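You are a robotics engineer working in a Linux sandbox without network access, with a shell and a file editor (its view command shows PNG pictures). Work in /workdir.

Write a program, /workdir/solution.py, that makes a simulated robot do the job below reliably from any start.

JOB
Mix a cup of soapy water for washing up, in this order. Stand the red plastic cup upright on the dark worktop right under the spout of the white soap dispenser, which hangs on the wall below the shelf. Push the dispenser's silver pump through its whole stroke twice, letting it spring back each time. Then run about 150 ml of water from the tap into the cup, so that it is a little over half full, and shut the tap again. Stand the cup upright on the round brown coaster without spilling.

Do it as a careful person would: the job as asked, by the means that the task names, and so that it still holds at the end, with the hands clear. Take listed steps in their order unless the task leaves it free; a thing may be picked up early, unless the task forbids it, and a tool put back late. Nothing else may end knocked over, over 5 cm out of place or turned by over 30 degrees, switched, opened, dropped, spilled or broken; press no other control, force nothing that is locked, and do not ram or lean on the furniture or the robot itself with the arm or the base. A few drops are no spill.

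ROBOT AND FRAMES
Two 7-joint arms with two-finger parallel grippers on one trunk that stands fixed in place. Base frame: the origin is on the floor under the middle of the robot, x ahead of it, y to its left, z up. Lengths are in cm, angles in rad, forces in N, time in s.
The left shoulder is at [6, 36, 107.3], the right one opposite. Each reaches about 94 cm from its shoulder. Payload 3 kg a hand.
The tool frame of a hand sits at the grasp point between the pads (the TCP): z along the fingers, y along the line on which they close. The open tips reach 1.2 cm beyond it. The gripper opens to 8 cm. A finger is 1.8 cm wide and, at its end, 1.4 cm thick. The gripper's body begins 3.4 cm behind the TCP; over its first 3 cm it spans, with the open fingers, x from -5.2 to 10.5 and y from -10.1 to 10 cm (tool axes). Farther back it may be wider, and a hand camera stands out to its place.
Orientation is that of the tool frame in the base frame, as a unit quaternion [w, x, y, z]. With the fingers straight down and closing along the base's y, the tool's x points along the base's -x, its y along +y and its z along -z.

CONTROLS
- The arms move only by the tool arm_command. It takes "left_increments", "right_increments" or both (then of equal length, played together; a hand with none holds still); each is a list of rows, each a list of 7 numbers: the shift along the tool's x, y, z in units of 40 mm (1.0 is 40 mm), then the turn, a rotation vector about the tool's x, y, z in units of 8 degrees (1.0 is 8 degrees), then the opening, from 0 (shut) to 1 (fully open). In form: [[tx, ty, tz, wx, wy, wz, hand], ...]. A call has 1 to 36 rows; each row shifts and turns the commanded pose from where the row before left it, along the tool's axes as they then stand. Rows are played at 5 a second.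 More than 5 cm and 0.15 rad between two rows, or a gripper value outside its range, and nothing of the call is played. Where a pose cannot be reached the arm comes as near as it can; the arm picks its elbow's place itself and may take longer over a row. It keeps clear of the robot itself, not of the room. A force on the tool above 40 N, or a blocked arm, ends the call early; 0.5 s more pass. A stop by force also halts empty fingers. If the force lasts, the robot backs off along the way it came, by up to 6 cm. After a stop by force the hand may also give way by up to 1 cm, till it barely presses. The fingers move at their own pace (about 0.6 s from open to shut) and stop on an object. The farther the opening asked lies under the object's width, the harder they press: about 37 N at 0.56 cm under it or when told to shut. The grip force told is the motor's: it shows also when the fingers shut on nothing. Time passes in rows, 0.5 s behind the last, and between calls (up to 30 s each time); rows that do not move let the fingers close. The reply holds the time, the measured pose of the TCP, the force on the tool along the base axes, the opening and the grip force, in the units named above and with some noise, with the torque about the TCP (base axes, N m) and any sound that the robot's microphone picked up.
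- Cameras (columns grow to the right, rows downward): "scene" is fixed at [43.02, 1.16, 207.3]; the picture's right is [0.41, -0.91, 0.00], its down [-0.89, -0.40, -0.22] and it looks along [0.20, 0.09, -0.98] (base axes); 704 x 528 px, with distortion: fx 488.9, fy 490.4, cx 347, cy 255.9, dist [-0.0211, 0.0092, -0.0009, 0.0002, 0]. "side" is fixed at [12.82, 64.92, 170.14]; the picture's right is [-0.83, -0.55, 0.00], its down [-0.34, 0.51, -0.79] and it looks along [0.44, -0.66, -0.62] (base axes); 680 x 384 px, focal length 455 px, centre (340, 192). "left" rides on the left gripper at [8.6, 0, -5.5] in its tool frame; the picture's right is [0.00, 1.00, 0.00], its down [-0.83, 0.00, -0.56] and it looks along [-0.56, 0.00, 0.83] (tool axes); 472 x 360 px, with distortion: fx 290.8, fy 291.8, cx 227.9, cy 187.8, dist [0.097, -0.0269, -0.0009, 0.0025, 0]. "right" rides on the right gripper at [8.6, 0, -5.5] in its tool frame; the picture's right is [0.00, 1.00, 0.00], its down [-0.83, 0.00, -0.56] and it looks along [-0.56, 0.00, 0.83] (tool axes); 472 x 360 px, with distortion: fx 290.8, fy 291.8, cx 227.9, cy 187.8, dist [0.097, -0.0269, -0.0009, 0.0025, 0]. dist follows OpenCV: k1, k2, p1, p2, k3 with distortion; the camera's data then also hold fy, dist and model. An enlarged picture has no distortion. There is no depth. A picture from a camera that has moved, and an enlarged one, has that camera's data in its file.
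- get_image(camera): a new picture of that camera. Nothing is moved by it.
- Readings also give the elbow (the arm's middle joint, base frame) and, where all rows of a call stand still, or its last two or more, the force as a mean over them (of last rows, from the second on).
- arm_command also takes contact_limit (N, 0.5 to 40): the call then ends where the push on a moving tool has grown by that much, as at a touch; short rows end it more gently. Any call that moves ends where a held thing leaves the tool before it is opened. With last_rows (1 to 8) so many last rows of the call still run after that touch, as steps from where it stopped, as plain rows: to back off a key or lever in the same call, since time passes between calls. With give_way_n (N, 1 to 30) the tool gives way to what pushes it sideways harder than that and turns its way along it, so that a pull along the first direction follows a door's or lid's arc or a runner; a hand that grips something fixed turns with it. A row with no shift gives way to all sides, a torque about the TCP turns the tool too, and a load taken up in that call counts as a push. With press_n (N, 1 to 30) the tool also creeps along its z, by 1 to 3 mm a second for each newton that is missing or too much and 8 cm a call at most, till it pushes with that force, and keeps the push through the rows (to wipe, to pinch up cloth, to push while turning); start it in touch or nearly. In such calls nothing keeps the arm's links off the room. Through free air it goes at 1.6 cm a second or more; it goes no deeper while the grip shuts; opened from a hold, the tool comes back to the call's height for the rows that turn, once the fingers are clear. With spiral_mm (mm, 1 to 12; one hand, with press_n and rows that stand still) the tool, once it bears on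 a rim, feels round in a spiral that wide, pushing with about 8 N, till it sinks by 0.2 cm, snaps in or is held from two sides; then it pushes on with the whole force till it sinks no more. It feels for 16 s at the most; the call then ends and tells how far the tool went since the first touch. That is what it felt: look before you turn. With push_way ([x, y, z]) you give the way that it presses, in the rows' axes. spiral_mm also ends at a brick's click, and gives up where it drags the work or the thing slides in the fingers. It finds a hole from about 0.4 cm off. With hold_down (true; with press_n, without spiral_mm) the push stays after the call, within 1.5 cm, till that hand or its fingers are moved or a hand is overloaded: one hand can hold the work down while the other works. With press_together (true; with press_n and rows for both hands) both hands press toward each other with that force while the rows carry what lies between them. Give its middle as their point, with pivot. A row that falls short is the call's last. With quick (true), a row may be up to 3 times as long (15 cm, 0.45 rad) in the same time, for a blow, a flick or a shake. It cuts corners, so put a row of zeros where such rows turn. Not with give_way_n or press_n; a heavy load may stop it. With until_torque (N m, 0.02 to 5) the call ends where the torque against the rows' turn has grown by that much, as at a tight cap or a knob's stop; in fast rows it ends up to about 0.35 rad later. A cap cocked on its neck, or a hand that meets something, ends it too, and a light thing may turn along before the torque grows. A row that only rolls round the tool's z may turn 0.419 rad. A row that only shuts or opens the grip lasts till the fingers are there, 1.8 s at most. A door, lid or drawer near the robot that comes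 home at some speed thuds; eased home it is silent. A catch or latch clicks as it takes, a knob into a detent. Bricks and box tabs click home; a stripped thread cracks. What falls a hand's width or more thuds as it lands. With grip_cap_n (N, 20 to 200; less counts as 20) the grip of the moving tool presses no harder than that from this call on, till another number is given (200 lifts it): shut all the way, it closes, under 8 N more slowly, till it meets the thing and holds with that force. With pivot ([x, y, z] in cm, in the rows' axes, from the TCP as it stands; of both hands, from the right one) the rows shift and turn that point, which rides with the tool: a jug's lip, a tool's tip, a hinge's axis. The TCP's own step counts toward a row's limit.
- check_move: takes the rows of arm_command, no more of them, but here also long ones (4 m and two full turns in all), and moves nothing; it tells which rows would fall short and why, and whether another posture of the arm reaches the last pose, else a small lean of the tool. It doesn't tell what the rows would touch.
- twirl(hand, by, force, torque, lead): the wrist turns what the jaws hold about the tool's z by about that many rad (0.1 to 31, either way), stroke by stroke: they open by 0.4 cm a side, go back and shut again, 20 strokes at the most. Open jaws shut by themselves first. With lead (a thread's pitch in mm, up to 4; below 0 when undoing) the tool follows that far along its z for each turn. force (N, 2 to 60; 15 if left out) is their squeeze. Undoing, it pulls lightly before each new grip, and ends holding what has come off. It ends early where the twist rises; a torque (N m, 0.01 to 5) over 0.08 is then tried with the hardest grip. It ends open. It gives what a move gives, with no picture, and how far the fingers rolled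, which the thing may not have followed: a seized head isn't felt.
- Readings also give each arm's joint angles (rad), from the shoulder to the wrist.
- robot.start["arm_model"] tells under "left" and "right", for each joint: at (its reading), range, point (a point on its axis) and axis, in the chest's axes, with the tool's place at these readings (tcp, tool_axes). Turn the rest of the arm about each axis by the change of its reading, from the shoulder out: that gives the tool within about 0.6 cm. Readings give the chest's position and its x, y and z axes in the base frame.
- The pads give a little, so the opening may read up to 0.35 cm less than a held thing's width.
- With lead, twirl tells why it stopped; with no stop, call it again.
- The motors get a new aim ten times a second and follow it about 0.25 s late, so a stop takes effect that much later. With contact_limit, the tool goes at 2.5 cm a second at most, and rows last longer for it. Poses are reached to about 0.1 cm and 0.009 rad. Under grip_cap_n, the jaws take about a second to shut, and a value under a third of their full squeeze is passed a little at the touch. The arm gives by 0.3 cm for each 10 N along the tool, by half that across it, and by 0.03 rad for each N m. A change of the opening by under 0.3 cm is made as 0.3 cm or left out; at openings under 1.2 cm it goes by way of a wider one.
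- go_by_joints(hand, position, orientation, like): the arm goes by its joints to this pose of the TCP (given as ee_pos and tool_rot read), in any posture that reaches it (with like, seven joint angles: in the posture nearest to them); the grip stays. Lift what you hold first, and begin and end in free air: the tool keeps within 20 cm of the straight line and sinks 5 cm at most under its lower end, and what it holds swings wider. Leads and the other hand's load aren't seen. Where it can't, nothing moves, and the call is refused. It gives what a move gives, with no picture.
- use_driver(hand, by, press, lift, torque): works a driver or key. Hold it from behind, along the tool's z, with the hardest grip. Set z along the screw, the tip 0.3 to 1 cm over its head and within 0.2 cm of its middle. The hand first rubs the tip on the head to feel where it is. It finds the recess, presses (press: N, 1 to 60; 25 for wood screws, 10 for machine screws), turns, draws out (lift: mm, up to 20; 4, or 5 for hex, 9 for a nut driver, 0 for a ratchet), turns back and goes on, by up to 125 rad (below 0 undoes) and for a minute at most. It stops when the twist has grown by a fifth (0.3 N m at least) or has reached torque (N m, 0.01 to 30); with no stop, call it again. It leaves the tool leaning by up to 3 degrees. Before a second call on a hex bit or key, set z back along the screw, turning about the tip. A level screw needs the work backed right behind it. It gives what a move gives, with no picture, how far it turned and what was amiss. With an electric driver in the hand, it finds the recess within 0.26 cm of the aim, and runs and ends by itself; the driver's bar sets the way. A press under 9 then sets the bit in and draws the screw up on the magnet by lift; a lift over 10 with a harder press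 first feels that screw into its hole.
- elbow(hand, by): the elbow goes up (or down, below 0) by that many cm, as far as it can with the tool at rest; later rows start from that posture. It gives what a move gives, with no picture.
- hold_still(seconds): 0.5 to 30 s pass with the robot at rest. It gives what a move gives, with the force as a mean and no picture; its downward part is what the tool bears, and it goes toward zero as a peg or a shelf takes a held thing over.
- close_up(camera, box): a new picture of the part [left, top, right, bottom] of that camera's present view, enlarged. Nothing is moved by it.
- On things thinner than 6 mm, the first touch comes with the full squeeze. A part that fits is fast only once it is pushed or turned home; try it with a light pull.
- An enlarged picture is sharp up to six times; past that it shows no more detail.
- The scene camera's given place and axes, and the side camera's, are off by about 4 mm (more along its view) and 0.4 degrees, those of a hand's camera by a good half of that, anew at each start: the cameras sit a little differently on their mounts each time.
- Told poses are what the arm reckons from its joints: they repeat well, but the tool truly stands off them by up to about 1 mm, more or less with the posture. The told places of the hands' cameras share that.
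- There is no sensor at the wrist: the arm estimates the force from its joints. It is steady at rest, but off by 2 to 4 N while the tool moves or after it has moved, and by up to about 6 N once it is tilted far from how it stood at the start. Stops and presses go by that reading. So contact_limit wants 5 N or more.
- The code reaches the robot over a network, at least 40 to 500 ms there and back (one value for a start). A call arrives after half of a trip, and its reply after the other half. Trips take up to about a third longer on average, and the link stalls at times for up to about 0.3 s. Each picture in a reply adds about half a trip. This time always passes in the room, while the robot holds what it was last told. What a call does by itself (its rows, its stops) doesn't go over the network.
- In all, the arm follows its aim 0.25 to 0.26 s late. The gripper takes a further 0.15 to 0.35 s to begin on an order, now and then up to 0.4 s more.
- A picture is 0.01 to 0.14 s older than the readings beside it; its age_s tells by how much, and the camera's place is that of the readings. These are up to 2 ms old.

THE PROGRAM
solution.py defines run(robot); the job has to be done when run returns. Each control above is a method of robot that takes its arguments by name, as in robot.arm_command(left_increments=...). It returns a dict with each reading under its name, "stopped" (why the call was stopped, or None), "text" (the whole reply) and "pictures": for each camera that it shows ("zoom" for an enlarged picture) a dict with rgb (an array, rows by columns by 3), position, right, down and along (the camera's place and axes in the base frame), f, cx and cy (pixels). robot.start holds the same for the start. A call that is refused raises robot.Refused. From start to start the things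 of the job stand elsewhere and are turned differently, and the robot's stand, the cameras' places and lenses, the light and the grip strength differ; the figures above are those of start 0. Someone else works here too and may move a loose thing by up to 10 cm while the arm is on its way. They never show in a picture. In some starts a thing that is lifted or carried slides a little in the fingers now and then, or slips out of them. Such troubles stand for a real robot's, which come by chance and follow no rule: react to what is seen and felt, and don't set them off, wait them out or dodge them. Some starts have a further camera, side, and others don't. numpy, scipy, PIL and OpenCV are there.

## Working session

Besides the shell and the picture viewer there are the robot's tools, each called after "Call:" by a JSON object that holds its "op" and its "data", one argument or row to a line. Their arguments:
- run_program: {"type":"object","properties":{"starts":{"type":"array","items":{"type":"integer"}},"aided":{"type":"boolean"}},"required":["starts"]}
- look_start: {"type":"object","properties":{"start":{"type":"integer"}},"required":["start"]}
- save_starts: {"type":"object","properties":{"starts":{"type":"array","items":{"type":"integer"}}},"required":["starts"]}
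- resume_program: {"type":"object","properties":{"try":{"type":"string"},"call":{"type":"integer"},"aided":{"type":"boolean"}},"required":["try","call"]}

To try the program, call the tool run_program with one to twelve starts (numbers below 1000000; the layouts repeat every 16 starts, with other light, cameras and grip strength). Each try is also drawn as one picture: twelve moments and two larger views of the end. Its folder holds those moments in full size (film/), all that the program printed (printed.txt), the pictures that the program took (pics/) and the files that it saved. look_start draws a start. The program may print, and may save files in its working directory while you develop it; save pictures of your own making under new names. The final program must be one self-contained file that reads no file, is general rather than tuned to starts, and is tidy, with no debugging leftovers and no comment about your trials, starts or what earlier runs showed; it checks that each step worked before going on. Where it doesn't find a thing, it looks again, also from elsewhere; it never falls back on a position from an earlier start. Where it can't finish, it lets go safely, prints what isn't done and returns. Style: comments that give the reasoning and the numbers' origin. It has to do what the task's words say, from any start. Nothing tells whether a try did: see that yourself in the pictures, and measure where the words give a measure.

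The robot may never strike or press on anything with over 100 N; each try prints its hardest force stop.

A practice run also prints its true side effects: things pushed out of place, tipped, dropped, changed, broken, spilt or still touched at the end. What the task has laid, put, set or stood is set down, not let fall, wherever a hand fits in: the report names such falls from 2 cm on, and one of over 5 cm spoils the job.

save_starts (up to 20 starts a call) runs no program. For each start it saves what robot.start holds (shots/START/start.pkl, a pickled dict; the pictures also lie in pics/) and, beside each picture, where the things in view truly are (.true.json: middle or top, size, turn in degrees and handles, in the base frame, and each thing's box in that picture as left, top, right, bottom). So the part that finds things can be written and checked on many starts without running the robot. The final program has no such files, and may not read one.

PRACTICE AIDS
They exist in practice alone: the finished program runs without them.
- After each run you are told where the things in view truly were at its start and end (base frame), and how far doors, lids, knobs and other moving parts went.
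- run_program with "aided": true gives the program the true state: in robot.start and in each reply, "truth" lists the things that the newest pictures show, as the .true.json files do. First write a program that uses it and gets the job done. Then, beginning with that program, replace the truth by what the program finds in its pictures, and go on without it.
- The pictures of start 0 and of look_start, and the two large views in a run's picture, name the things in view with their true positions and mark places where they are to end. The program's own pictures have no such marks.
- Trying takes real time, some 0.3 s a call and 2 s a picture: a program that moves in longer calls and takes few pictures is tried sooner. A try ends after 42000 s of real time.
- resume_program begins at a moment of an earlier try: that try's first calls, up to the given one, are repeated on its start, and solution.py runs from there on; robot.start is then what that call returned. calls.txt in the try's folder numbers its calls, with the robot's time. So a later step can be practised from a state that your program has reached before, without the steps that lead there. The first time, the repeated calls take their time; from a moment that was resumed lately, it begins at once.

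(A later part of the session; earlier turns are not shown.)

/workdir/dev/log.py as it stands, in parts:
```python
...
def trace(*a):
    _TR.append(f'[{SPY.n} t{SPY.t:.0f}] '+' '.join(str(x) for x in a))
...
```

```bash
cd /workdir && cat src/30_arm.py
```

```text
# ---------------------------------------------------------------- moving

class Stopped(NotDone):
    """A move ended early or short of its goal."""


def hand_axes(heading, pitch):
    """Tool axes with the fingers along heading, pitch under the level, and the camera below them."""
    return turn(UP, heading) @ turn([0, 1, 0], 90 + pitch)


def angle_between(a, b):
    return np.degrees(Rotation.from_matrix(a.T @ b).magnitude())


class Arm:
    """One arm. Rows count from the commanded pose, so that is kept in place and axes."""

    def __init__(self, robot, side, readings):
        self.robot, self.side, self.readings = robot, side, readings
        self.opening, self.shift = 1.0, np.zeros(3)
        self.place, self.axes = self.pose()

    def read(self, name):
        return np.array(self.readings[f"{self.side}_{name}"], float)

    def pose(self):
        return self.read("ee_pos"), Rotation.from_quat(np.roll(self.read("tool_rot"), -1)).as_matrix()

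    def look(self):
        return View(self.robot.get_image(camera=self.side)["pictures"][self.side], self.shift)

    def rows(self, poses, speed, spin):
        """Rows through the poses at speed (cm/s) and spin (degrees/s), five to the second."""
        place, axes, rows = self.place, self.axes, []
        for goal, goal_axes in poses:
            twist = np.degrees(Rotation.from_matrix(axes.T @ goal_axes).as_rotvec())
            count = max(1, int(np.ceil(5 * max(np.linalg.norm(goal - place) / speed, np.linalg.norm(twist) / spin))))
            for _ in range(count):
                row = np.concatenate([(goal - place) @ axes / 4, twist / 8]) / count
                rows.append(row.tolist() + [self.opening])
                axes = axes @ turn(twist / count, 1)
            place = goal
        return rows

    def play(self, poses, speed=14.0, spin=35.0, **options):
        """Go through the poses; returns why the robot stopped on the way, or None."""
        rows = self.rows(poses, speed, spin)
        for first in range(0, len(rows), 36):
            options[f"{self.side}_increments"] = rows[first:first + 36]
            self.readings.update(self.robot.arm_command(**options))
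            if self.readings["stopped"]:
                self.place, self.axes = self.pose()
                return self.readings["stopped"]
        self.place, self.axes = poses[-1]
        return None

    def move(self, *poses, **options):
        """Go through free air and check the arrival.

        After a touch the robot resets its commanded pose, which shows as a small miss at the end
        of the next free move. The measured pose is then taken over and the miss made good.
        """
        goal, goal_axes = poses[-1]
        for _ in range(2):
            stop = self.play(poses, **options)
            if stop:
                raise Stopped(f"the {self.side} arm was {stop}")
            place, axes = self.pose()
            if np.linalg.norm(place - goal) < 0.22 and angle_between(axes, goal_axes) < 1:
                return
            self.place, self.axes, poses = place, axes, poses[-1:]
        if np.linalg.norm(place - goal) > 0.5 or angle_between(axes, goal_axes) > 3:
            raise Stopped(f"the {self.side} arm does not reach {goal.round()}")

    def reaches(self, *poses):
        rows = self.rows(poses, speed=60, spin=120)
        return "fall short" not in self.robot.check_move(**{f"{self.side}_increments": rows})["text"]

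    def swing(self, place, axes, like):
        """Go by the joints into the posture nearest to like; only for use high in free air."""
        try:
            self.readings.update(self.robot.go_by_joints(
                hand=self.side, position=place.tolist(), like=list(like),
                orientation=np.roll(Rotation.from_matrix(axes).as_quat(), 1).tolist()))
            self.place, self.axes = self.pose()
        except self.robot.Refused:
            pass
        self.move((place, axes))

    def keep_elbow_up(self):
        """Rows let the elbow sink, and nothing keeps it off the dish rack. Its highest is 140 cm."""
        if self.read("elbow")[2] < 126:
            try:
                before = self.read("elbow")  #DEV
                self.readings.update(self.robot.elbow(hand=self.side, by=float(134 - self.read("elbow")[2])))
                trace('elbow', before, self.read("elbow"), self.pose()[0] - self.place)  #DEV
            except self.robot.Refused:
                pass

    def jaws(self, width, **options):
        """Open or shut the fingers to a width; returns the width that they come to."""
        self.opening = width / 8
        self.play([(self.place, self.axes)], **options)
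        return float(self.read("finger_gap"))

    def force(self):
        return self.read("ft_force")

    def press_home(self, stop, way, axes, doubt):
        """Push a moving part along way against its end stop, which the TCP meets within doubt of stop.

        A rigid stop met at over 0.1 cm/s trips the force guard, so the last bit is crept. Up to
        there each step is the way that is left, which also makes up for the arm's give under load.
        Returns whether the hand came to a stand at the stop, with the push rising.
        """
        lefts = [(stop - self.pose()[0]) @ way]
        for _ in range(30):
            step = max(lefts[-1] - doubt, 0.1)
            tripped = self.play([(self.place + step * way, axes)], speed=1.2 if step > 0.1 else 0.065, spin=10)
            lefts.append((stop - self.pose()[0]) @ way)
            trace('   home', round(step, 2), round(lefts[-1], 2), self.force(), tripped)  #DEV
            stands = len(lefts) > 3 and lefts[-4] - lefts[-1] < 0.07       # three steps of 0.1 cm add about 9 N
            if tripped or np.linalg.norm(self.force()) > 33 or (stands and lefts[-1] < doubt):
                break
        return abs(min(lefts)) < doubt + 0.1
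```

```bash
cd /workdir && head -c 29000 src/40_job.py
```

```text
# ---------------------------------------------------------------- the job

class Slipped(NotDone):
    """The cup has left the fingers, or is about to."""


class Job:
    def __init__(self, robot):
        self.robot, self.readings = robot, dict(robot.start)
        self.left, self.right = (Arm(robot, side, self.readings) for side in ("left", "right"))
        self.home_joints = self.left.read("joint angles")
        self.kitchen = self.nozzle = self.button = self.spot = self.cup = self.coaster = None
        self.lever_sightings, self.sponge = [], []
        self.stand = None           # where the cup has been put for the soap
        self.handle = None          # the right hand's pose on the shut tap, while it is at the lever
        self.holding, self.heading = False, 0.0
        self.slide = np.zeros(4)    # how far the held cup is shifted (x, y, z) and tilted from its proper seat

    def pose(self, x, y, z, heading, pitch):
        return self.kitchen.base([x, y, z]), hand_axes(self.kitchen.yaw + heading, pitch)

    def aloft(self, place):
        """A place nearby where the left hand is over the cup and the rack, and before the dispenser."""
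        x, y, z = self.kitchen.local(place)
        return self.kitchen.base([min(x, -13), y, max(z, ALOFT)])

    def travel(self, place, axes):
        self.left.move((self.aloft(self.left.place), self.left.axes))
        self.left.keep_elbow_up()
        self.left.move((self.aloft(place), axes), (place, axes))
        self.left.keep_elbow_up()

    # ------------------------------------------------------------ looking round

    def fixed_views(self):
        for camera in ("scene", "side"):
            if camera in self.robot.start["pictures"]:
                yield View(self.robot.get_image(camera=camera)["pictures"][camera])

    def find_kitchen(self):
        self.kitchen = find_sink([View(self.robot.start["pictures"][side]) for side in ("left", "right")])
        for step in ([5, -8, 3], [-5, 12, 0]):
            if self.kitchen is None:
                for arm in (self.left, self.right):
                    arm.move((arm.place + step, arm.axes))
                self.kitchen = find_sink([self.left.look(), self.right.look()]) or find_sink(list(self.fixed_views()))
        if self.kitchen is None:
            raise NotDone("the sink is not to be seen")

    def calibrated_look(self, arm, x, y, z, heading):
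        """Face the wall, correct the hand camera's place by its pads, and give the picture."""
        for rise in (0, 5, 10):
            arm.move(self.pose(x, y, z + rise, heading, 51))
            view = arm.look()
            shift = camera_shift(view)
            if shift is not None:
                arm.shift, view.eye = shift, view.eye + shift @ view.axes
                return view
        raise NotDone(f"the {arm.side} camera does not show the fingers")

    def sight_tube(self, view, tube):
        """A line of sight to the middle of a part of the tap, in a list that is empty if it isn't seen."""
        low, high = self.kitchen.base(tube[:2])
        aside = find_tube(view, low, high, tube[2], reach=1 + tube[2])
        return [] if aside is None else [(view.eye, (low + high) / 2 + aside)]

    def find_tap(self):
        self.right.move(self.pose(-36, -8, 136, 0, 55))
        views = [self.calibrated_look(self.right, -32, -8, 118, 10)]
        for viewpoint in (WATCH, (-33, -15, 119, 30, 50), (-26, -25, 117, 50, 48)):
            self.right.move(self.pose(*viewpoint))
            views.append(self.right.look())
            sightings = [s for view in views for s in self.sight_tube(view, NOZZLE)]
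            self.lever_sightings = [s for view in views for s in self.sight_tube(view, LEVER)]
            if len(sightings) > 1 and len(self.lever_sightings) > 1:
                self.nozzle = crossing(sightings)[0]
                return
        raise NotDone("the tap is not to be seen")

    def locate_button(self, near):
        """The pump's face, from two pictures 12 cm apart."""
        x, y, z = self.kitchen.local(near)
        for back in (11, 14, 9):
            sightings = []
            for aside in (6, -6):
                self.left.move(self.pose(x - back, y + aside, z + 2, 0, PITCH))
                view = self.left.look()
                sightings.append((view.eye, find_button(view, self.kitchen, near)))
            if all(point is not None for _, point in sightings):
                button, miss = crossing(sightings)
                if miss < 0.25 and np.linalg.norm(button - near) < 2:
                    return button
        raise NotDone("the pump is not to be seen")

    def find_dispenser(self):
        label = find_label(self.calibrated_look(self.left, -30, LANE_Y, 128, 0), self.kitchen)
        for aside in (-8, 8):
            if label is None:
                self.left.move(self.pose(-22, LANE_Y + aside, 130, 0, PITCH))
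                label = find_label(self.left.look(), self.kitchen)
        if label is None:
            raise NotDone("the soap dispenser is not to be seen")
        self.button = self.locate_button(label + self.kitchen.axes @ BUTTON_FROM_LABEL)
        self.spot = np.append((self.button - SOAP_AHEAD * level(self.kitchen.yaw))[:2], WORKTOP)

    def floor(self, place):
        """The height of what a cup at this place stands on."""
        return WORKTOP + COASTER[1][0] * (apart(place, self.coaster) < COASTER[1][1])

    def survey(self):
        """Find the cup, the coaster and the sponge from above, with the left hand empty."""
        self.left.move((self.aloft(self.left.place), self.left.axes))
        cup = coaster = None
        for x, y, pitch in ((-41, LANE_Y, 106), (-30, LANE_Y + 6, 92), (-41, LANE_Y - 8, 120)):
            # Rows let the arm's posture wander; high up here there is room to bring it back.
            self.left.move(self.pose(-33, y, 132, 15, 70))
            self.left.swing(*self.pose(x, y, 132, 0, pitch), self.home_joints)
            view = self.left.look()
            if cup is None:
                cup = find_cup(view, self.kitchen)
                self.sponge = [view.on_plane(pixel, (WORKTOP + SPONGE_HEIGHT) * UP, UP)
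                               for patch in outlines(green_mask(view), 200) for pixel in patch[::8]]
            if coaster is None:
                coaster = find_coaster(view, self.kitchen)
            if cup is not None and coaster is not None:
                self.cup, self.coaster = cup, coaster
                trace('survey', self.cup, self.coaster, len(self.sponge))  #DEV
                return
        raise NotDone("no upright cup is to be seen" if cup is None else "the coaster is not to be seen")

    def look_down_at_cup(self):
        """Place the cup afresh from above and behind, and the coaster too if it shows; gives the picture."""
        for _ in range(2):
            x, y, _ = self.kitchen.local(self.cup)
            self.travel(*self.pose(np.clip(x - 8, -46, -13), y, 119, 0, 92))
            view = self.left.look()
            coaster = find_coaster(view, self.kitchen)
            if coaster is not None:
                self.coaster = coaster
            cup = find_cup(view, self.kitchen, self.floor(self.cup))
            trace('down at', cup, coaster)  #DEV
            if cup is not None:
                self.cup = cup
                return view
            self.survey()
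        raise NotDone("the cup is not to be seen from close by")

    def look_round(self):
        self.find_kitchen()
        self.find_tap()
        self.find_dispenser()
        trace('kitchen', self.kitchen.origin, self.kitchen.yaw, 'nozzle', self.nozzle, 'button', self.button)  #DEV
        self.survey()

    # ------------------------------------------------------------ handling the cup

    def by_cup(self, foot, heading, back=0.0):
        """The left hand's pose with the cup upright at foot, or that far behind it and a little higher."""
        frame = turn(UP, self.kitchen.yaw + heading) @ turn([0, 1, 0], -self.slide[3])
        axes = frame @ hand_axes(0, PITCH)
        grip = foot + GRIP_HEIGHT * UP - frame @ self.slide[:3]
        return grip - GRIP_AHEAD * axes[:, 2] - back * frame[:, 0] + 0.6 * max(back - 3, 0) * UP, axes

    def heading_for(self, foot):
        """The heading within reach that best keeps the hand's 20 cm wide body off the rack and the wall."""
        x, y, _ = self.kitchen.local(foot)

        def merit(heading):         # the body's ends are balls of 2.5 cm, 4.7 cm behind the cup and 7.8 cm aside
            ends = np.array([[-4.7, 7.8, 0], [-4.7, -7.8, 0]]) @ turn(UP, heading).T + [x, y, 0]
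            return min(RACK_Y - ends[0, 1] - 2.5, WALL_X - ends[1, 0] - 2.5, 2.5) - 0.01 * abs(heading - 10)

        for heading in sorted(range(0, 100, 10), key=merit, reverse=True):
            place, axes = self.by_cup(foot, heading, back=9)
            if self.left.reaches((self.aloft(place), axes), (place, axes), self.by_cup(foot, heading)):
                return heading
        raise NotDone(f"the left hand does not reach {foot.round()}")

    def face_cup(self):
        """Bring the open hand up to the cup in three stages, with a look at each, as it may have been moved."""
        for _ in range(5):
            self.heading = self.heading_for(self.cup)
            place = self.by_cup(self.cup, self.heading, back=9)[0]
            self.travel(np.append(place[:2], ALOFT), hand_axes(self.kitchen.yaw + self.heading, 62))
            for back in (9, 5.5, None):
                seen = find_cup(self.left.look(), self.kitchen, self.floor(self.cup))
                trace('face', self.heading, self.left.place, seen)  #DEV
                if seen is None:
                    self.survey()
                    break
                self.cup, moved = seen, apart(seen, self.cup)
                if moved > 1.5:
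                    break
                if back is None:
                    return
                self.left.move(self.by_cup(self.cup, self.heading, back), speed=10)
        raise NotDone("the cup does not stay where it is seen")

    def cup_in_fingers(self):
        view = self.left.look()
        place, axes = self.left.pose()
        return held_cup(view, place + GRIP_AHEAD * axes[:, 2], axes @ hand_axes(0, PITCH).T)

    def take_cup(self):
        for _ in range(4):
            self.face_cup()
            if not self.left.play([self.by_cup(self.cup, self.heading, back) for back in (3, 0)], speed=5):
                seat = self.cup_in_fingers()
                trace('between', seat)  #DEV
                if seat is not None and np.abs(seat[:2]).max() < 1.0:
                    self.holding = 6.5 < self.left.jaws(0, grip_cap_n=20) < 7.6    # the softest grip, for a thin wall
                    if self.holding:
                        return
            self.let_go()
        raise NotDone("the cup could not be gripped")

    def check_hold(self):
        if self.left.read("finger_gap") < 5.5 or self.left.read("finger_force") < 4:
            raise Slipped("the cup slipped out of the fingers")

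    def measure_slide(self):
        """See how the cup sits in the fingers now, so that the next pose makes up for it."""
        seat = self.cup_in_fingers()
        if seat is None or np.abs(seat[:3]).max() > 0.4 or abs(seat[3]) > 2.5: trace('slide', seat)  #DEV
        if seat is None:
            raise Slipped("the cup is not seen in the fingers")
        self.slide = seat * (np.abs(seat) > [0.2, 0.2, 0.3, 3])        # less than this is the fit's own error

    def held_foot(self):
        return self.left.pose()[0] - self.by_cup(np.zeros(3), self.heading)[0]

    def carry(self, *feet, speed):
        try:
            self.left.move(*[self.by_cup(foot, self.heading) for foot in feet], speed=speed, spin=25)
        finally:
            self.check_hold()

    def carry_to(self, goal, heading):
        """Carry the cup low, so that it has no way to fall, till it hangs over goal."""
        start = self.held_foot()
        route = [np.append(start[:2], self.heading), np.append(goal[:2], heading)]
        y = self.kitchen.local([start, goal])[:, 1]
        if y.min() < SINK_WIDTH / 2 - 8 < y.max():
            # To or from the tap: before the plug on the sink's rim, turning midway between rack and tap.
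            bend = [np.append(self.kitchen.base([-24, 32, 0])[:2], 10), np.append(self.kitchen.base([-24, 14, 0])[:2], -40)]
            route[1:1] = bend if y[0] > y[1] else bend[::-1]
        for a, b in zip(route, route[1:]):
            crosses = any(apart(point, edge) < 4.5 for edge in self.sponge for point in np.linspace(a, b, 30))
            height = WORKTOP + (SPONGE_HEIGHT + 1.2 if crosses else HOVER)
            if height > self.held_foot()[2] + 0.5:
                self.carry(np.append(a[:2], height), speed=4)
                self.measure_slide()
            for point in np.linspace(a, b, 2 + int(apart(a, b) / 19))[1:]:
                self.heading = point[2]
                self.carry(np.append(point[:2], height), speed=9)
                self.left.keep_elbow_up()
                self.measure_slide()
        self.carry(np.append(goal[:2], WORKTOP + HOVER), speed=4)

    def touch_down(self):
        """Lower the cup until it bears on what is under it."""
        self.cup = self.held_foot()
        self.cup[2] = self.floor(self.cup)
        touched = self.left.play([self.by_cup(self.cup - 0.8 * UP, self.heading)], speed=0.4, contact_limit=5)
        trace('down', self.held_foot() - self.cup, self.left.force(), bool(touched))  #DEV

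    def let_go(self):
        """Open the fingers and draw them back from round the cup."""
        self.left.jaws(8)
        self.holding, self.slide = False, np.zeros(4)
        place, axes = self.left.place, self.left.axes
        ahead = np.cross(axes[:, 1], UP)
        self.left.move((place - 3 * ahead + 0.3 * UP, axes), (place - 7 * ahead + 4 * UP, axes), speed=6)

    def with_cup(self, action):
        """Do something with the cup in hand; if it slips out, find it and take it again."""
        for _ in range(4):
            if not self.holding:
                self.take_cup()
            try:
                return action()
            except Slipped as slip:
                print(f"Taking the cup again: {slip}.")
                self.let_go()
                self.survey()
        raise NotDone("the cup keeps slipping")

    # ------------------------------------------------------------ soap

    def plan_room(self):
        """Where the cup is to stand, and how the coaster has to be pushed for that, if at all.

        The cup must be on the worktop itself. Its mouth is 7 cm wide, so it may stand a little off
        the spout's line if that spares the coaster a long way. The coaster stays off the sink's rim,
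        the rack and the wall, and so does the cup that pushes it.
        """
        spot, coaster = self.kitchen.local([self.spot, self.coaster])

        def fits(place, radius):
            return place[0] < WALL_X - radius and SINK_WIDTH / 2 + radius < place[1] < RACK_Y - radius

        plans = []
        for length in np.arange(0, 9, 0.1):
            for way in map(level, range(0, 360, 5) if length else [0]):
                end = coaster + length * way
                aside = max(TOUCHING + 0.4 - apart(end, spot), 0)
                if aside <= 1.3 and (not length or fits(end, 5.1) and fits(coaster - (TOUCHING + 1) * way, 3.3)):
                    stand = self.kitchen.base(spot + aside * (spot - end) / apart(end, spot))
                    plans.append((max(length - 3.5, 0) + 0.1 * length + aside ** 2 / 2, stand, length * way))
        if not plans:
            raise NotDone("the coaster cannot be pushed from under the dispenser")
        _, stand, push = min(plans, key=lambda plan: plan[0])
        return stand, self.kitchen.axes @ push

    def push_coaster(self, push):
        """Nudge the coaster along with the cup's foot; it is too wide and too flat for the fingers."""
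        way = push / np.linalg.norm(push)
        start, end = self.coaster - (TOUCHING + 1) * way, self.coaster + push - TOUCHING * way
        self.carry_to(start, self.heading_for(start))
        self.touch_down()
        skim = (self.held_foot()[2] + 0.15 - WORKTOP) * UP
        self.carry(start + UP, speed=2)
        self.carry(start + skim, end + skim, end - 0.5 * way + skim, speed=2)
        self.coaster = self.coaster + push

    def put_under_spout(self):
        self.stand, push = self.plan_room()
        trace('plan', self.stand - self.spot, push)  #DEV
        if np.linalg.norm(push) > 0.25:
            self.push_coaster(push)
        self.carry_to(self.stand, self.heading_for(self.stand))
        self.touch_down()
        self.let_go()

    def stand_under_spout(self):
        for _ in range(4):
            if self.stand is not None:
                self.look_down_at_cup()
                if apart(self.cup, self.stand) < 0.8 and apart(self.cup, self.coaster) > TOUCHING - 0.2:
                    return
            self.with_cup(self.put_under_spout)
        raise NotDone("the cup does not stand under the dispenser")

    def pump(self):
        """One whole stroke with the shut fingertips; none if the cup has gone meanwhile. Gives the count."""
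        ahead, axes = level(self.kitchen.yaw), hand_axes(self.kitchen.yaw, PITCH)
        touch = self.button - 1.5 * ahead + 0.3 * UP        # at this pitch the tips lead the TCP by 1.5 cm
        before = find_cup(self.right.look(), self.kitchen)
        self.left.move((touch - 7 * ahead, axes))
        self.left.jaws(0)
        self.left.move((touch - 0.6 * ahead, axes), speed=5)
        now = find_cup(self.right.look(), self.kitchen)
        trace('watch', before, now)  #DEV
        waiting = before is None or now is not None and apart(now, before) < 2.5
        through = waiting and self.left.press_home(touch + STROKE * ahead, ahead, axes, doubt=0.45)
        self.left.move((touch - 4 * ahead, axes), speed=3)
        self.left.jaws(8)
        if waiting and not through:
            raise NotDone("the pump did not go through its stroke")
        if (self.locate_button(self.button) - self.button) @ ahead > 0.7 * STROKE:
            raise NotDone("the pump did not spring back")
        return int(through)

    def add_soap(self):
        strokes = 0
        for _ in range(5):
            self.stand_under_spout()
            strokes += self.pump()
            if strokes == 2:
                return
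        raise NotDone("the cup does not stay under the dispenser")

    # ------------------------------------------------------------ water

    def grip_lever(self):
        """Take the lever from the right front, where the wrist keeps off the spout, which swivels at a touch."""
        def handle():
            return self.kitchen.base(HANDLE) + crossing(self.lever_sightings)[0] - self.kitchen.base(LEVER[:2]).mean(axis=0)

        axes = hand_axes(self.kitchen.yaw + 40, 22)
        self.right.move(self.pose(*BESIDE_TAP))
        for back in (8, 5, 6.5):
            self.right.move((handle() - back * axes[:, 2], axes), speed=8)
            close = self.sight_tube(self.right.look(), LEVER)
            self.lever_sightings += 4 * close           # from a third of the range it counts for more
            if close and back < 8:
                break
        else:
            raise NotDone("the tap's lever is not to be seen")
        self.right.jaws(LEVER_GAP)
        self.right.move((handle() - 0.3 * axes[:, 2], axes), speed=3)
        gap = self.right.jaws(0, grip_cap_n=30)
        self.handle = self.right.pose()
        trace('lever', handle(), gap, self.right.force())  #DEV
        if abs(gap - 2 * LEVER[2]) > 0.5:
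            self.leave_lever()
            raise NotDone("the tap's lever is not in the fingers")

    def open_tap(self, degrees):
        place, axes = self.handle
        swing = turn(-self.kitchen.axes[:, 1], degrees)
        if self.right.play([(place + LEVER_ARM * (swing @ UP - UP), swing @ axes)], speed=1.5, spin=10):
            raise NotDone("the tap's lever does not move")

    def shut_tap(self):
        """Press the lever home and open the fingers there, since any way back would open it again."""
        (place, axes), ahead = self.handle, level(self.kitchen.yaw)
        if self.right.opening:
            self.right.jaws(0)
        for _ in range(3):          # again if the force guard has drawn the hand back
            self.right.press_home(place, ahead, axes, doubt=0.15)
            if (place - self.right.pose()[0]) @ ahead < 0.06:
                break
        self.right.jaws(LEVER_GAP)

    def leave_lever(self):
        (place, axes), self.handle = self.handle, None
        self.right.jaws(LEVER_GAP)
        self.right.move((place - 7 * axes[:, 2], axes), speed=5)
        self.right.move(self.pose(*BESIDE_TAP), self.pose(*WATCH))

    def weigh(self):
        """The time, and the left hand's load in ml. Only differences with both arms at rest mean anything."""
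        self.readings.update(self.robot.hold_still(seconds=0.8))
        self.check_hold()
        return self.readings["clock"] - 0.4, -self.left.read("mean force")[2] * ML_PER_NEWTON

    def run_water(self):
        """Run a thin stream and add it up by its weight.

        Every move shifts the force reading by up to 60 ml, so the flow is measured at rest and
        bridged over the moves. It is about 5 ml/s at 4 degrees; a stiff lever lags and needs more.
        """
        volume, flow, since = 0.0, 0.0, self.readings["clock"]
        for degrees in range(4, 14):
            self.open_tap(degrees)
            loads = [self.weigh() for _ in range(5)]
            before, flow = flow, rate(loads)
            volume += (before + flow) / 2 * (loads[0][0] - since)
            trace('open', degrees, round(flow, 2), round(volume), self.right.pose()[0] - self.handle[0], self.right.force())  #DEV
            if flow > 2.5:
                break
            volume, since = volume + flow * (loads[-1][0] - loads[0][0]), loads[-1][0]
        else:
            raise NotDone("no water arrives in the cup")
        while volume + flow * (loads[-1][0] - loads[0][0] + SHUTTING) < WATER:
            loads.append(self.weigh())
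            flow = rate(loads)
            if rate(loads[-6:]) < 1:
                raise NotDone("the water has stopped arriving in the cup")
        trace('full', round(flow, 2), round(volume + flow * (loads[-1][0] - loads[0][0])))  #DEV

    def add_water(self):
        self.survey()
        # The stream falls 1.3 cm beyond the cup's middle, well clear of the gripper behind it.
        goal = self.nozzle - 1.3 * level(self.kitchen.yaw + TAP_HEADING)
        self.with_cup(lambda: self.carry_to(goal, TAP_HEADING))
        self.grip_lever()
        self.measure_slide()
        self.carry(np.append(goal[:2], WORKTOP + HOVER), speed=3)
        self.run_water()
        for _ in range(3):
            self.shut_tap()
            drip = rate([self.weigh() for _ in range(8)])
            trace('drip', round(drip, 2))  #DEV
            if drip < 1.0:          # the reading itself drifts by up to 0.8 ml/s
                self.leave_lever()
                return
        raise NotDone("the tap still runs")

    # ------------------------------------------------------------ onto the coaster

    def put_on_coaster(self):
        """Hang the cup over the coaster and lower it only once the coaster shows on both sides of it."""
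        last = self.coaster
        # If it has been moved, it may now be under the camera or hidden behind the cup.
        detours = [self.kitchen.base([np.clip(self.kitchen.local(last)[0] + step, -50, 0), LANE_Y, WORKTOP])
                   for step in (-8, 8, 0)]
        for _ in range(7):
            self.carry_to(self.coaster, self.heading_for(self.coaster))
            seen = coaster_past_cup(self.left.look(), self.coaster)
            trace('hover', self.heading, self.coaster, seen, LAST)  #DEV
            if seen is not None and apart(seen, self.coaster) < 1.0:
                self.touch_down()
                self.let_go()
                return
            if seen is None and self.coaster is last:
                seen = next((c for c in (find_coaster(view, self.kitchen) for view in self.fixed_views())
                             if c is not None), None)
            if seen is None and not detours:
                break
            self.coaster = detours.pop(0) if seen is None else seen
        raise NotDone("the coaster is not to be seen")

    def serve(self):
        dev_serve(self)  #DEV
        for _ in range(3):
            self.with_cup(self.put_on_coaster)
            view = self.look_down_at_cup()
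            if apart(self.cup, self.coaster) < 1.3:     # the foot is wholly on it up to 2.1 cm
                break
        else:
            raise NotDone("the cup does not stand in the middle of the coaster")
        self.left.move(self.pose(-30, LANE_Y, 132, 0, 90))
        seen = water_in_cup(view, self.cup)
        trace('level', seen, LAST)  #DEV
        if seen is None or abs(seen - WATER) > 25:
            print("Not sure of the amount: " + ("no waterline shows." if seen is None else f"{seen:.0f} ml show."))

    def let_go_safely(self):
        """Shut the tap if it is in hand, and put the cup down on a free part of the worktop if it is."""
        def put_down():
            places = self.kitchen.base([[x, LANE_Y - 3, WORKTOP] for x in (-18, -38)])
            try:
                self.carry_to(max(places, key=lambda place: apart(place, self.coaster)), 20)
                self.touch_down()
            except Slipped:
                pass
            self.let_go()

        for step in [self.shut_tap, self.leave_lever] * (self.handle is not None) + [put_down] * self.holding:
            try:
                step()
            except (NotDone, self.robot.Refused) as trouble:
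                print(f"While letting go: {trouble}.")


def rate(loads):
    """How fast the load grows, in ml/s."""
    return np.polyfit(*np.transpose(loads), 1)[0]


def run(robot):
    job = Job(robot)
    steps = [("finding the things", job.look_round), ("two strokes of soap into the cup", job.add_soap),
             ("150 ml of water into the cup", job.add_water), ("the cup onto the coaster", job.serve)]
    for number, (_, step) in enumerate(steps):
        try:
            step()
        except (NotDone, robot.Refused) as trouble:
            print(f"Stopped: {trouble}. Not done: {', '.join(name for name, _ in steps[number:])}.")
            job.let_go_safely()
            return
    print("The cup of soapy water stands on the coaster.")
```

```bash
cd /workdir && for d in runs/011_*; do echo "== $d"; grep -E "^(level|full|watch|hover|slide|drip|elbow|plan|down )" $d/trace.txt | cut -c1-150; done 2>&1 | head -300; head -5 runs/011_start1/trace.txt
```

```text
== runs/011_start1
== runs/011_start11
== runs/011_start12
== runs/011_start13
== runs/011_start14
== runs/011_start15
== runs/011_start16
== runs/011_start19
== runs/011_start2
== runs/011_start21
== runs/011_start4
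== runs/011_start7
[11 t15] kitchen [ 83.45 -22.32   0.  ] 0.5 nozzle [ 64.1  -21.99 114.  ] button [ 78.85  16.02 121.81]
[16 t22] survey [55.04 15.08 91.  ] [69.88 12.08 91.  ] 24
[20 t27] face 10 [ 45.61  13.33 113.  ] [54.91 15.06 91.  ]
[22 t29] face 10 [ 45.47  13.31 103.24] [55.03 15.1  91.  ]
[24 t31] face 10 [ 49.04  13.99 101.14] [55.12 15.15 91.  ]
```

```bash
cd /workdir && cat dev/log.py; ls runs | tr '\n' ' '
```

```text
# ---- DEV logging wrapper
import pickle as _pk
_TR=[]
def trace(*a):
    _TR.append(f'[{SPY.n} t{SPY.t:.0f}] '+' '.join(str(x) for x in a))
def dev_serve(job): pass
class _Spy:
    def __init__(s, r): s.r=r; s.start=r.start; s.Refused=r.Refused; s.log=[]; s.n=0; s.t=0
    def __getattr__(s, name):
        f=getattr(s.r,name)
        def call(**k):
            s.n+=1
            try: rep=f(**k)
            except s.r.Refused as e: trace('REFUSED',name,e); raise
            s.t=rep.get('clock',s.t)
            s.log.append((s.n,name,{a:(b if 'incre' not in a else len(b)) for a,b in k.items()},{a:b for a,b in rep.items() if a!='pictures'}))
            if rep.get('stopped') and 'as much as was asked' not in rep['stopped']: trace('  STOP',rep['stopped'][:160])
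            if 'chest axes' in rep['text']:
                rest=[l for l in rep['text'].split('chest axes')[1].split('\n')[1:] if l and not l.startswith('stop') and 'mean force' not in l]
                if rest: trace('  NOTE',rest)
            return rep
        return call
_run=run
def run(robot):
    global SPY
    SPY=_Spy(robot); np.set_printoptions(suppress=True,precision=2,linewidth=170)
    try: _run(SPY)
    finally:
        _pk.dump(SPY.log,open('log.pkl','wb')); open('trace.txt','w').write('\n'.join(_TR)+'\n')
002_start0 003_start0 004_start0 005_start0 006_start0 008_start0 008_start1 008_start18 008_start21 008_start22 008_start25 008_start27 008_start29 008_start3 008_start4 008_start6 008_start9 009_start0 009_start13 009_start8 010_start10 010_start3 010_start5 010_start6 010_start8 010_start9 011_start1 011_start11 011_start12 011_start13 011_start14 011_start15 011_start16 011_start19 011_start2 011_start21 011_start4 011_start7 
```

```bash
cd /workdir && cat > dev/sum.sh <<'E'
for d in "$@"; do echo "== $d"; grep -E "\] +(level|full|hover|slide|drip|elbow|plan|STOP|NOTE|REFUSED)" $d/trace.txt | sed 's/np.float64//g; s/np.float32//g' | sed -E 's/([0-9]\.[0-9]{2})[0-9]+/\1/g' | cut -c1-130; done
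E
sh dev/sum.sh runs/011_*
```

```text
== runs/011_start1
[27 t36] plan [ 0. -0.  0.] [0. 0. 0.]
[115 t192] elbow [ 31.9   26.9  125.01] [ 28.2   23.   127.39] [-0.13  0.07  0.03]
[148 t244] full 4.35 141
[164 t275] drip 0.14
[176 t293] hover 10.0 [70.07 12.15 91.  ] [70.17 12.05 91.  ] 16.79
[183 t310] level 156.08 ((0.06), (6.24), (10.09), (-1.29))
== runs/011_start11
[20 t24] elbow [-21.8   40.51 123.79] [ -6.69  53.88 131.5 ] [ 0.    0.07 -0.03]
[38 t38] plan [0. 0. 0.] [0. 0. 0.]
[171 t224] full 2.94 144
[187 t250] drip 0.78
[199 t264] hover 10.0 [52.85 16.05 91.  ] [53.35 16.15 91.  ] 10.55
[206 t278] level 166.77 ((0.05), (6.59), (10.09), (-1.45))
== runs/011_start12
[27 t29] plan [0. 0. 0.] [0. 0. 0.]
[150 t199] full 4.08 144
[167 t227] drip 0.35
[179 t241] hover 10.0 [57.68 19.88 91.  ] [57.98 19.78 91.  ] 11.34
[186 t255] level 160.64 ((0.07), (6.34), (10.04), (-1.45))
== runs/011_start13
[23 t29] elbow [-25.51  37.1  115.81] [ -2.22  55.3  132.29] [ 0.04  0.11 -0.04]
[32 t38] plan [0. 0. 0.] [0. 0. 0.]
[37 t46] elbow [-16.7   15.7  119.02] [-10.59  25.99 133.59] [-0.01 -0.09  0.05]
[127 t199] elbow [ 33.59  41.22 123.99] [ 30.3  36.4 129.1] [-0.09  0.07  0.03]
[159 t245] full 4.79 139
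[177 t277] drip -0.0
[190 t294] hover 40.0 [53.86 31.51 91.  ] [53.96 31.71 91.  ] 17.11
[196 t309] elbow [ 16.6   63.19 121.89] [  5.11  54.59 134.1 ] [0.06 0.02 0.04]
[198 t312] level 159.11 ((0.05), (6.34), (10.09), (-1.40))
== runs/011_start14
[30 t35] elbow [-22.79  33.79 122.59] [ -9.5   50.11 132.29] [-0.03 -0.02 -0.01]
[38 t43] plan [ 0. -0.  0.] [0. 0. 0.]
[154 t207] full 4.86 146
[171 t236] drip 0.46
[184 t252] hover 10.0 [53.38 17.2  91.  ] [53.68 17.1  91.  ] 11.12
[191 t266] level 148.55 ((0.05), (5.94), (10.04), (-1.22))
== runs/011_start15
[23 t30] elbow [-24.52  28.59 116.41] [ -6.33  52.62 132.62] [-0.12 -0.06  0.03]
[42 t48] plan [ 0. -0.  0.] [0. 0. 0.]
[160 t237] full 4.48 144
[177 t270] drip -0.25
[190 t288] hover 40.0 [48.49 26.46 91.  ] [48.49 26.26 91.  ] 8.40
[197 t304] level 148.55 ((0.06), (6.04), (10.09), (-1.41))
== runs/011_start16
[27 t28] plan [0. 0. 0.] [0. 0. 0.]
[153 t194] full 3.75 145
[170 t222] drip -0.22
[182 t236] hover 30.0 [62.94 25.01 91.  ] [63.14 25.31 91.  ] 15.37
[189 t250] level 160.64 ((0.07), (6.39), (10.09), (-1.37))
== runs/011_start19
[33 t36] plan [-0.71  1.05  0.  ] [ 4.23 -0.75  0.  ]
[38 t39] slide [-0.19  0.04 -1.12  6.23]
[45 t55] slide [-0.24  0.03 -1.17  7.83]
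[47 t56] slide [-0.25  0.05 -1.19  7.37]
[159 t226] full 5.38 141
[177 t258] drip -0.21
[192 t276] hover 10.0 [76.23 10.3  91.  ] [76.63 10.2  91.  ] 16.12
[199 t291] level 151.55 ((0.06), (6.04), (10.04), (0.99))
== runs/011_start2
[27 t34] plan [0.06 0.04 0.  ] [-0.35 -0.2   0.  ]
[135 t203] slide [-0.1   0.02 -0.01  2.59]
[153 t230] full 5.81 140
[171 t263] drip -0.47
[184 t280] hover 10.0 [66.07 17.14 91.  ] [66.37 17.14 91.  ] 12.67
[191 t295] level 147.05 ((0.06), (5.89), (10.04), (-1.33))
== runs/011_start21
[20 t25] elbow [-22.1   28.8  122.31] [ -7.69  49.9  133.5 ] [-0.02 -0.05  0.13]
[28 t32] plan [ 0. -0.  0.] [0. 0. 0.]
[148 t202] full 4.58 139
[165 t229] drip 0.2
[172 t239] slide [-0.03  0.02  0.42 -0.44]
[176 t245] slide [ 0.04  0.02  0.41 -0.16]
[178 t247] hover 10.0 [36.98 16.9  91.  ] [37.28 16.8  91.  ] 20.86
[185 t261] level 148.55 ((0.04), (6.09), (10.19), (-4.83))
== runs/011_start4
[22 t29] elbow [-22.09  27.81 121.9 ] [-14.72  46.4  130.28] [-0.02 -0.03  0.08]
[30 t38] plan [0. 0. 0.] [0. 0. 0.]
[35 t43] slide [-0.93  0.   -2.03  0.73]
[37 t46] slide [-0.95 -0.   -2.07  0.65]
[117 t192] slide [-0.42  0.02 -0.03  0.86]
[148 t241] full 5.19 142
[165 t274] drip 0.24
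[174 t287] slide [-0.42 -0.07  0.05  0.44]
[176 t289] slide [-0.44 -0.02 -0.01  0.07]
[178 t290] hover 10.0 [52.72 18.68 91.  ] [53.62 18.58 91.  ] 8.74
[185 t306] level 145.56 ((0.07), (5.89), (10.09), (-1.46))
== runs/011_start7
[22 t23] elbow [-22.49  40.   122.79] [ -3.9   55.5  131.49] [ 0.05 -0.05  0.06]
[30 t30] plan [ 0. -0.  0.] [0. 0. 0.]
[156 t201] full 4.42 139
[173 t229] drip 0.91
[186 t244] hover 20.0 [50.85 22.32 91.  ] [51.25 22.62 91.  ] 20.17
[193 t257] level 148.55 ((0.06), (6.04), (10.09), (-1.10))
```

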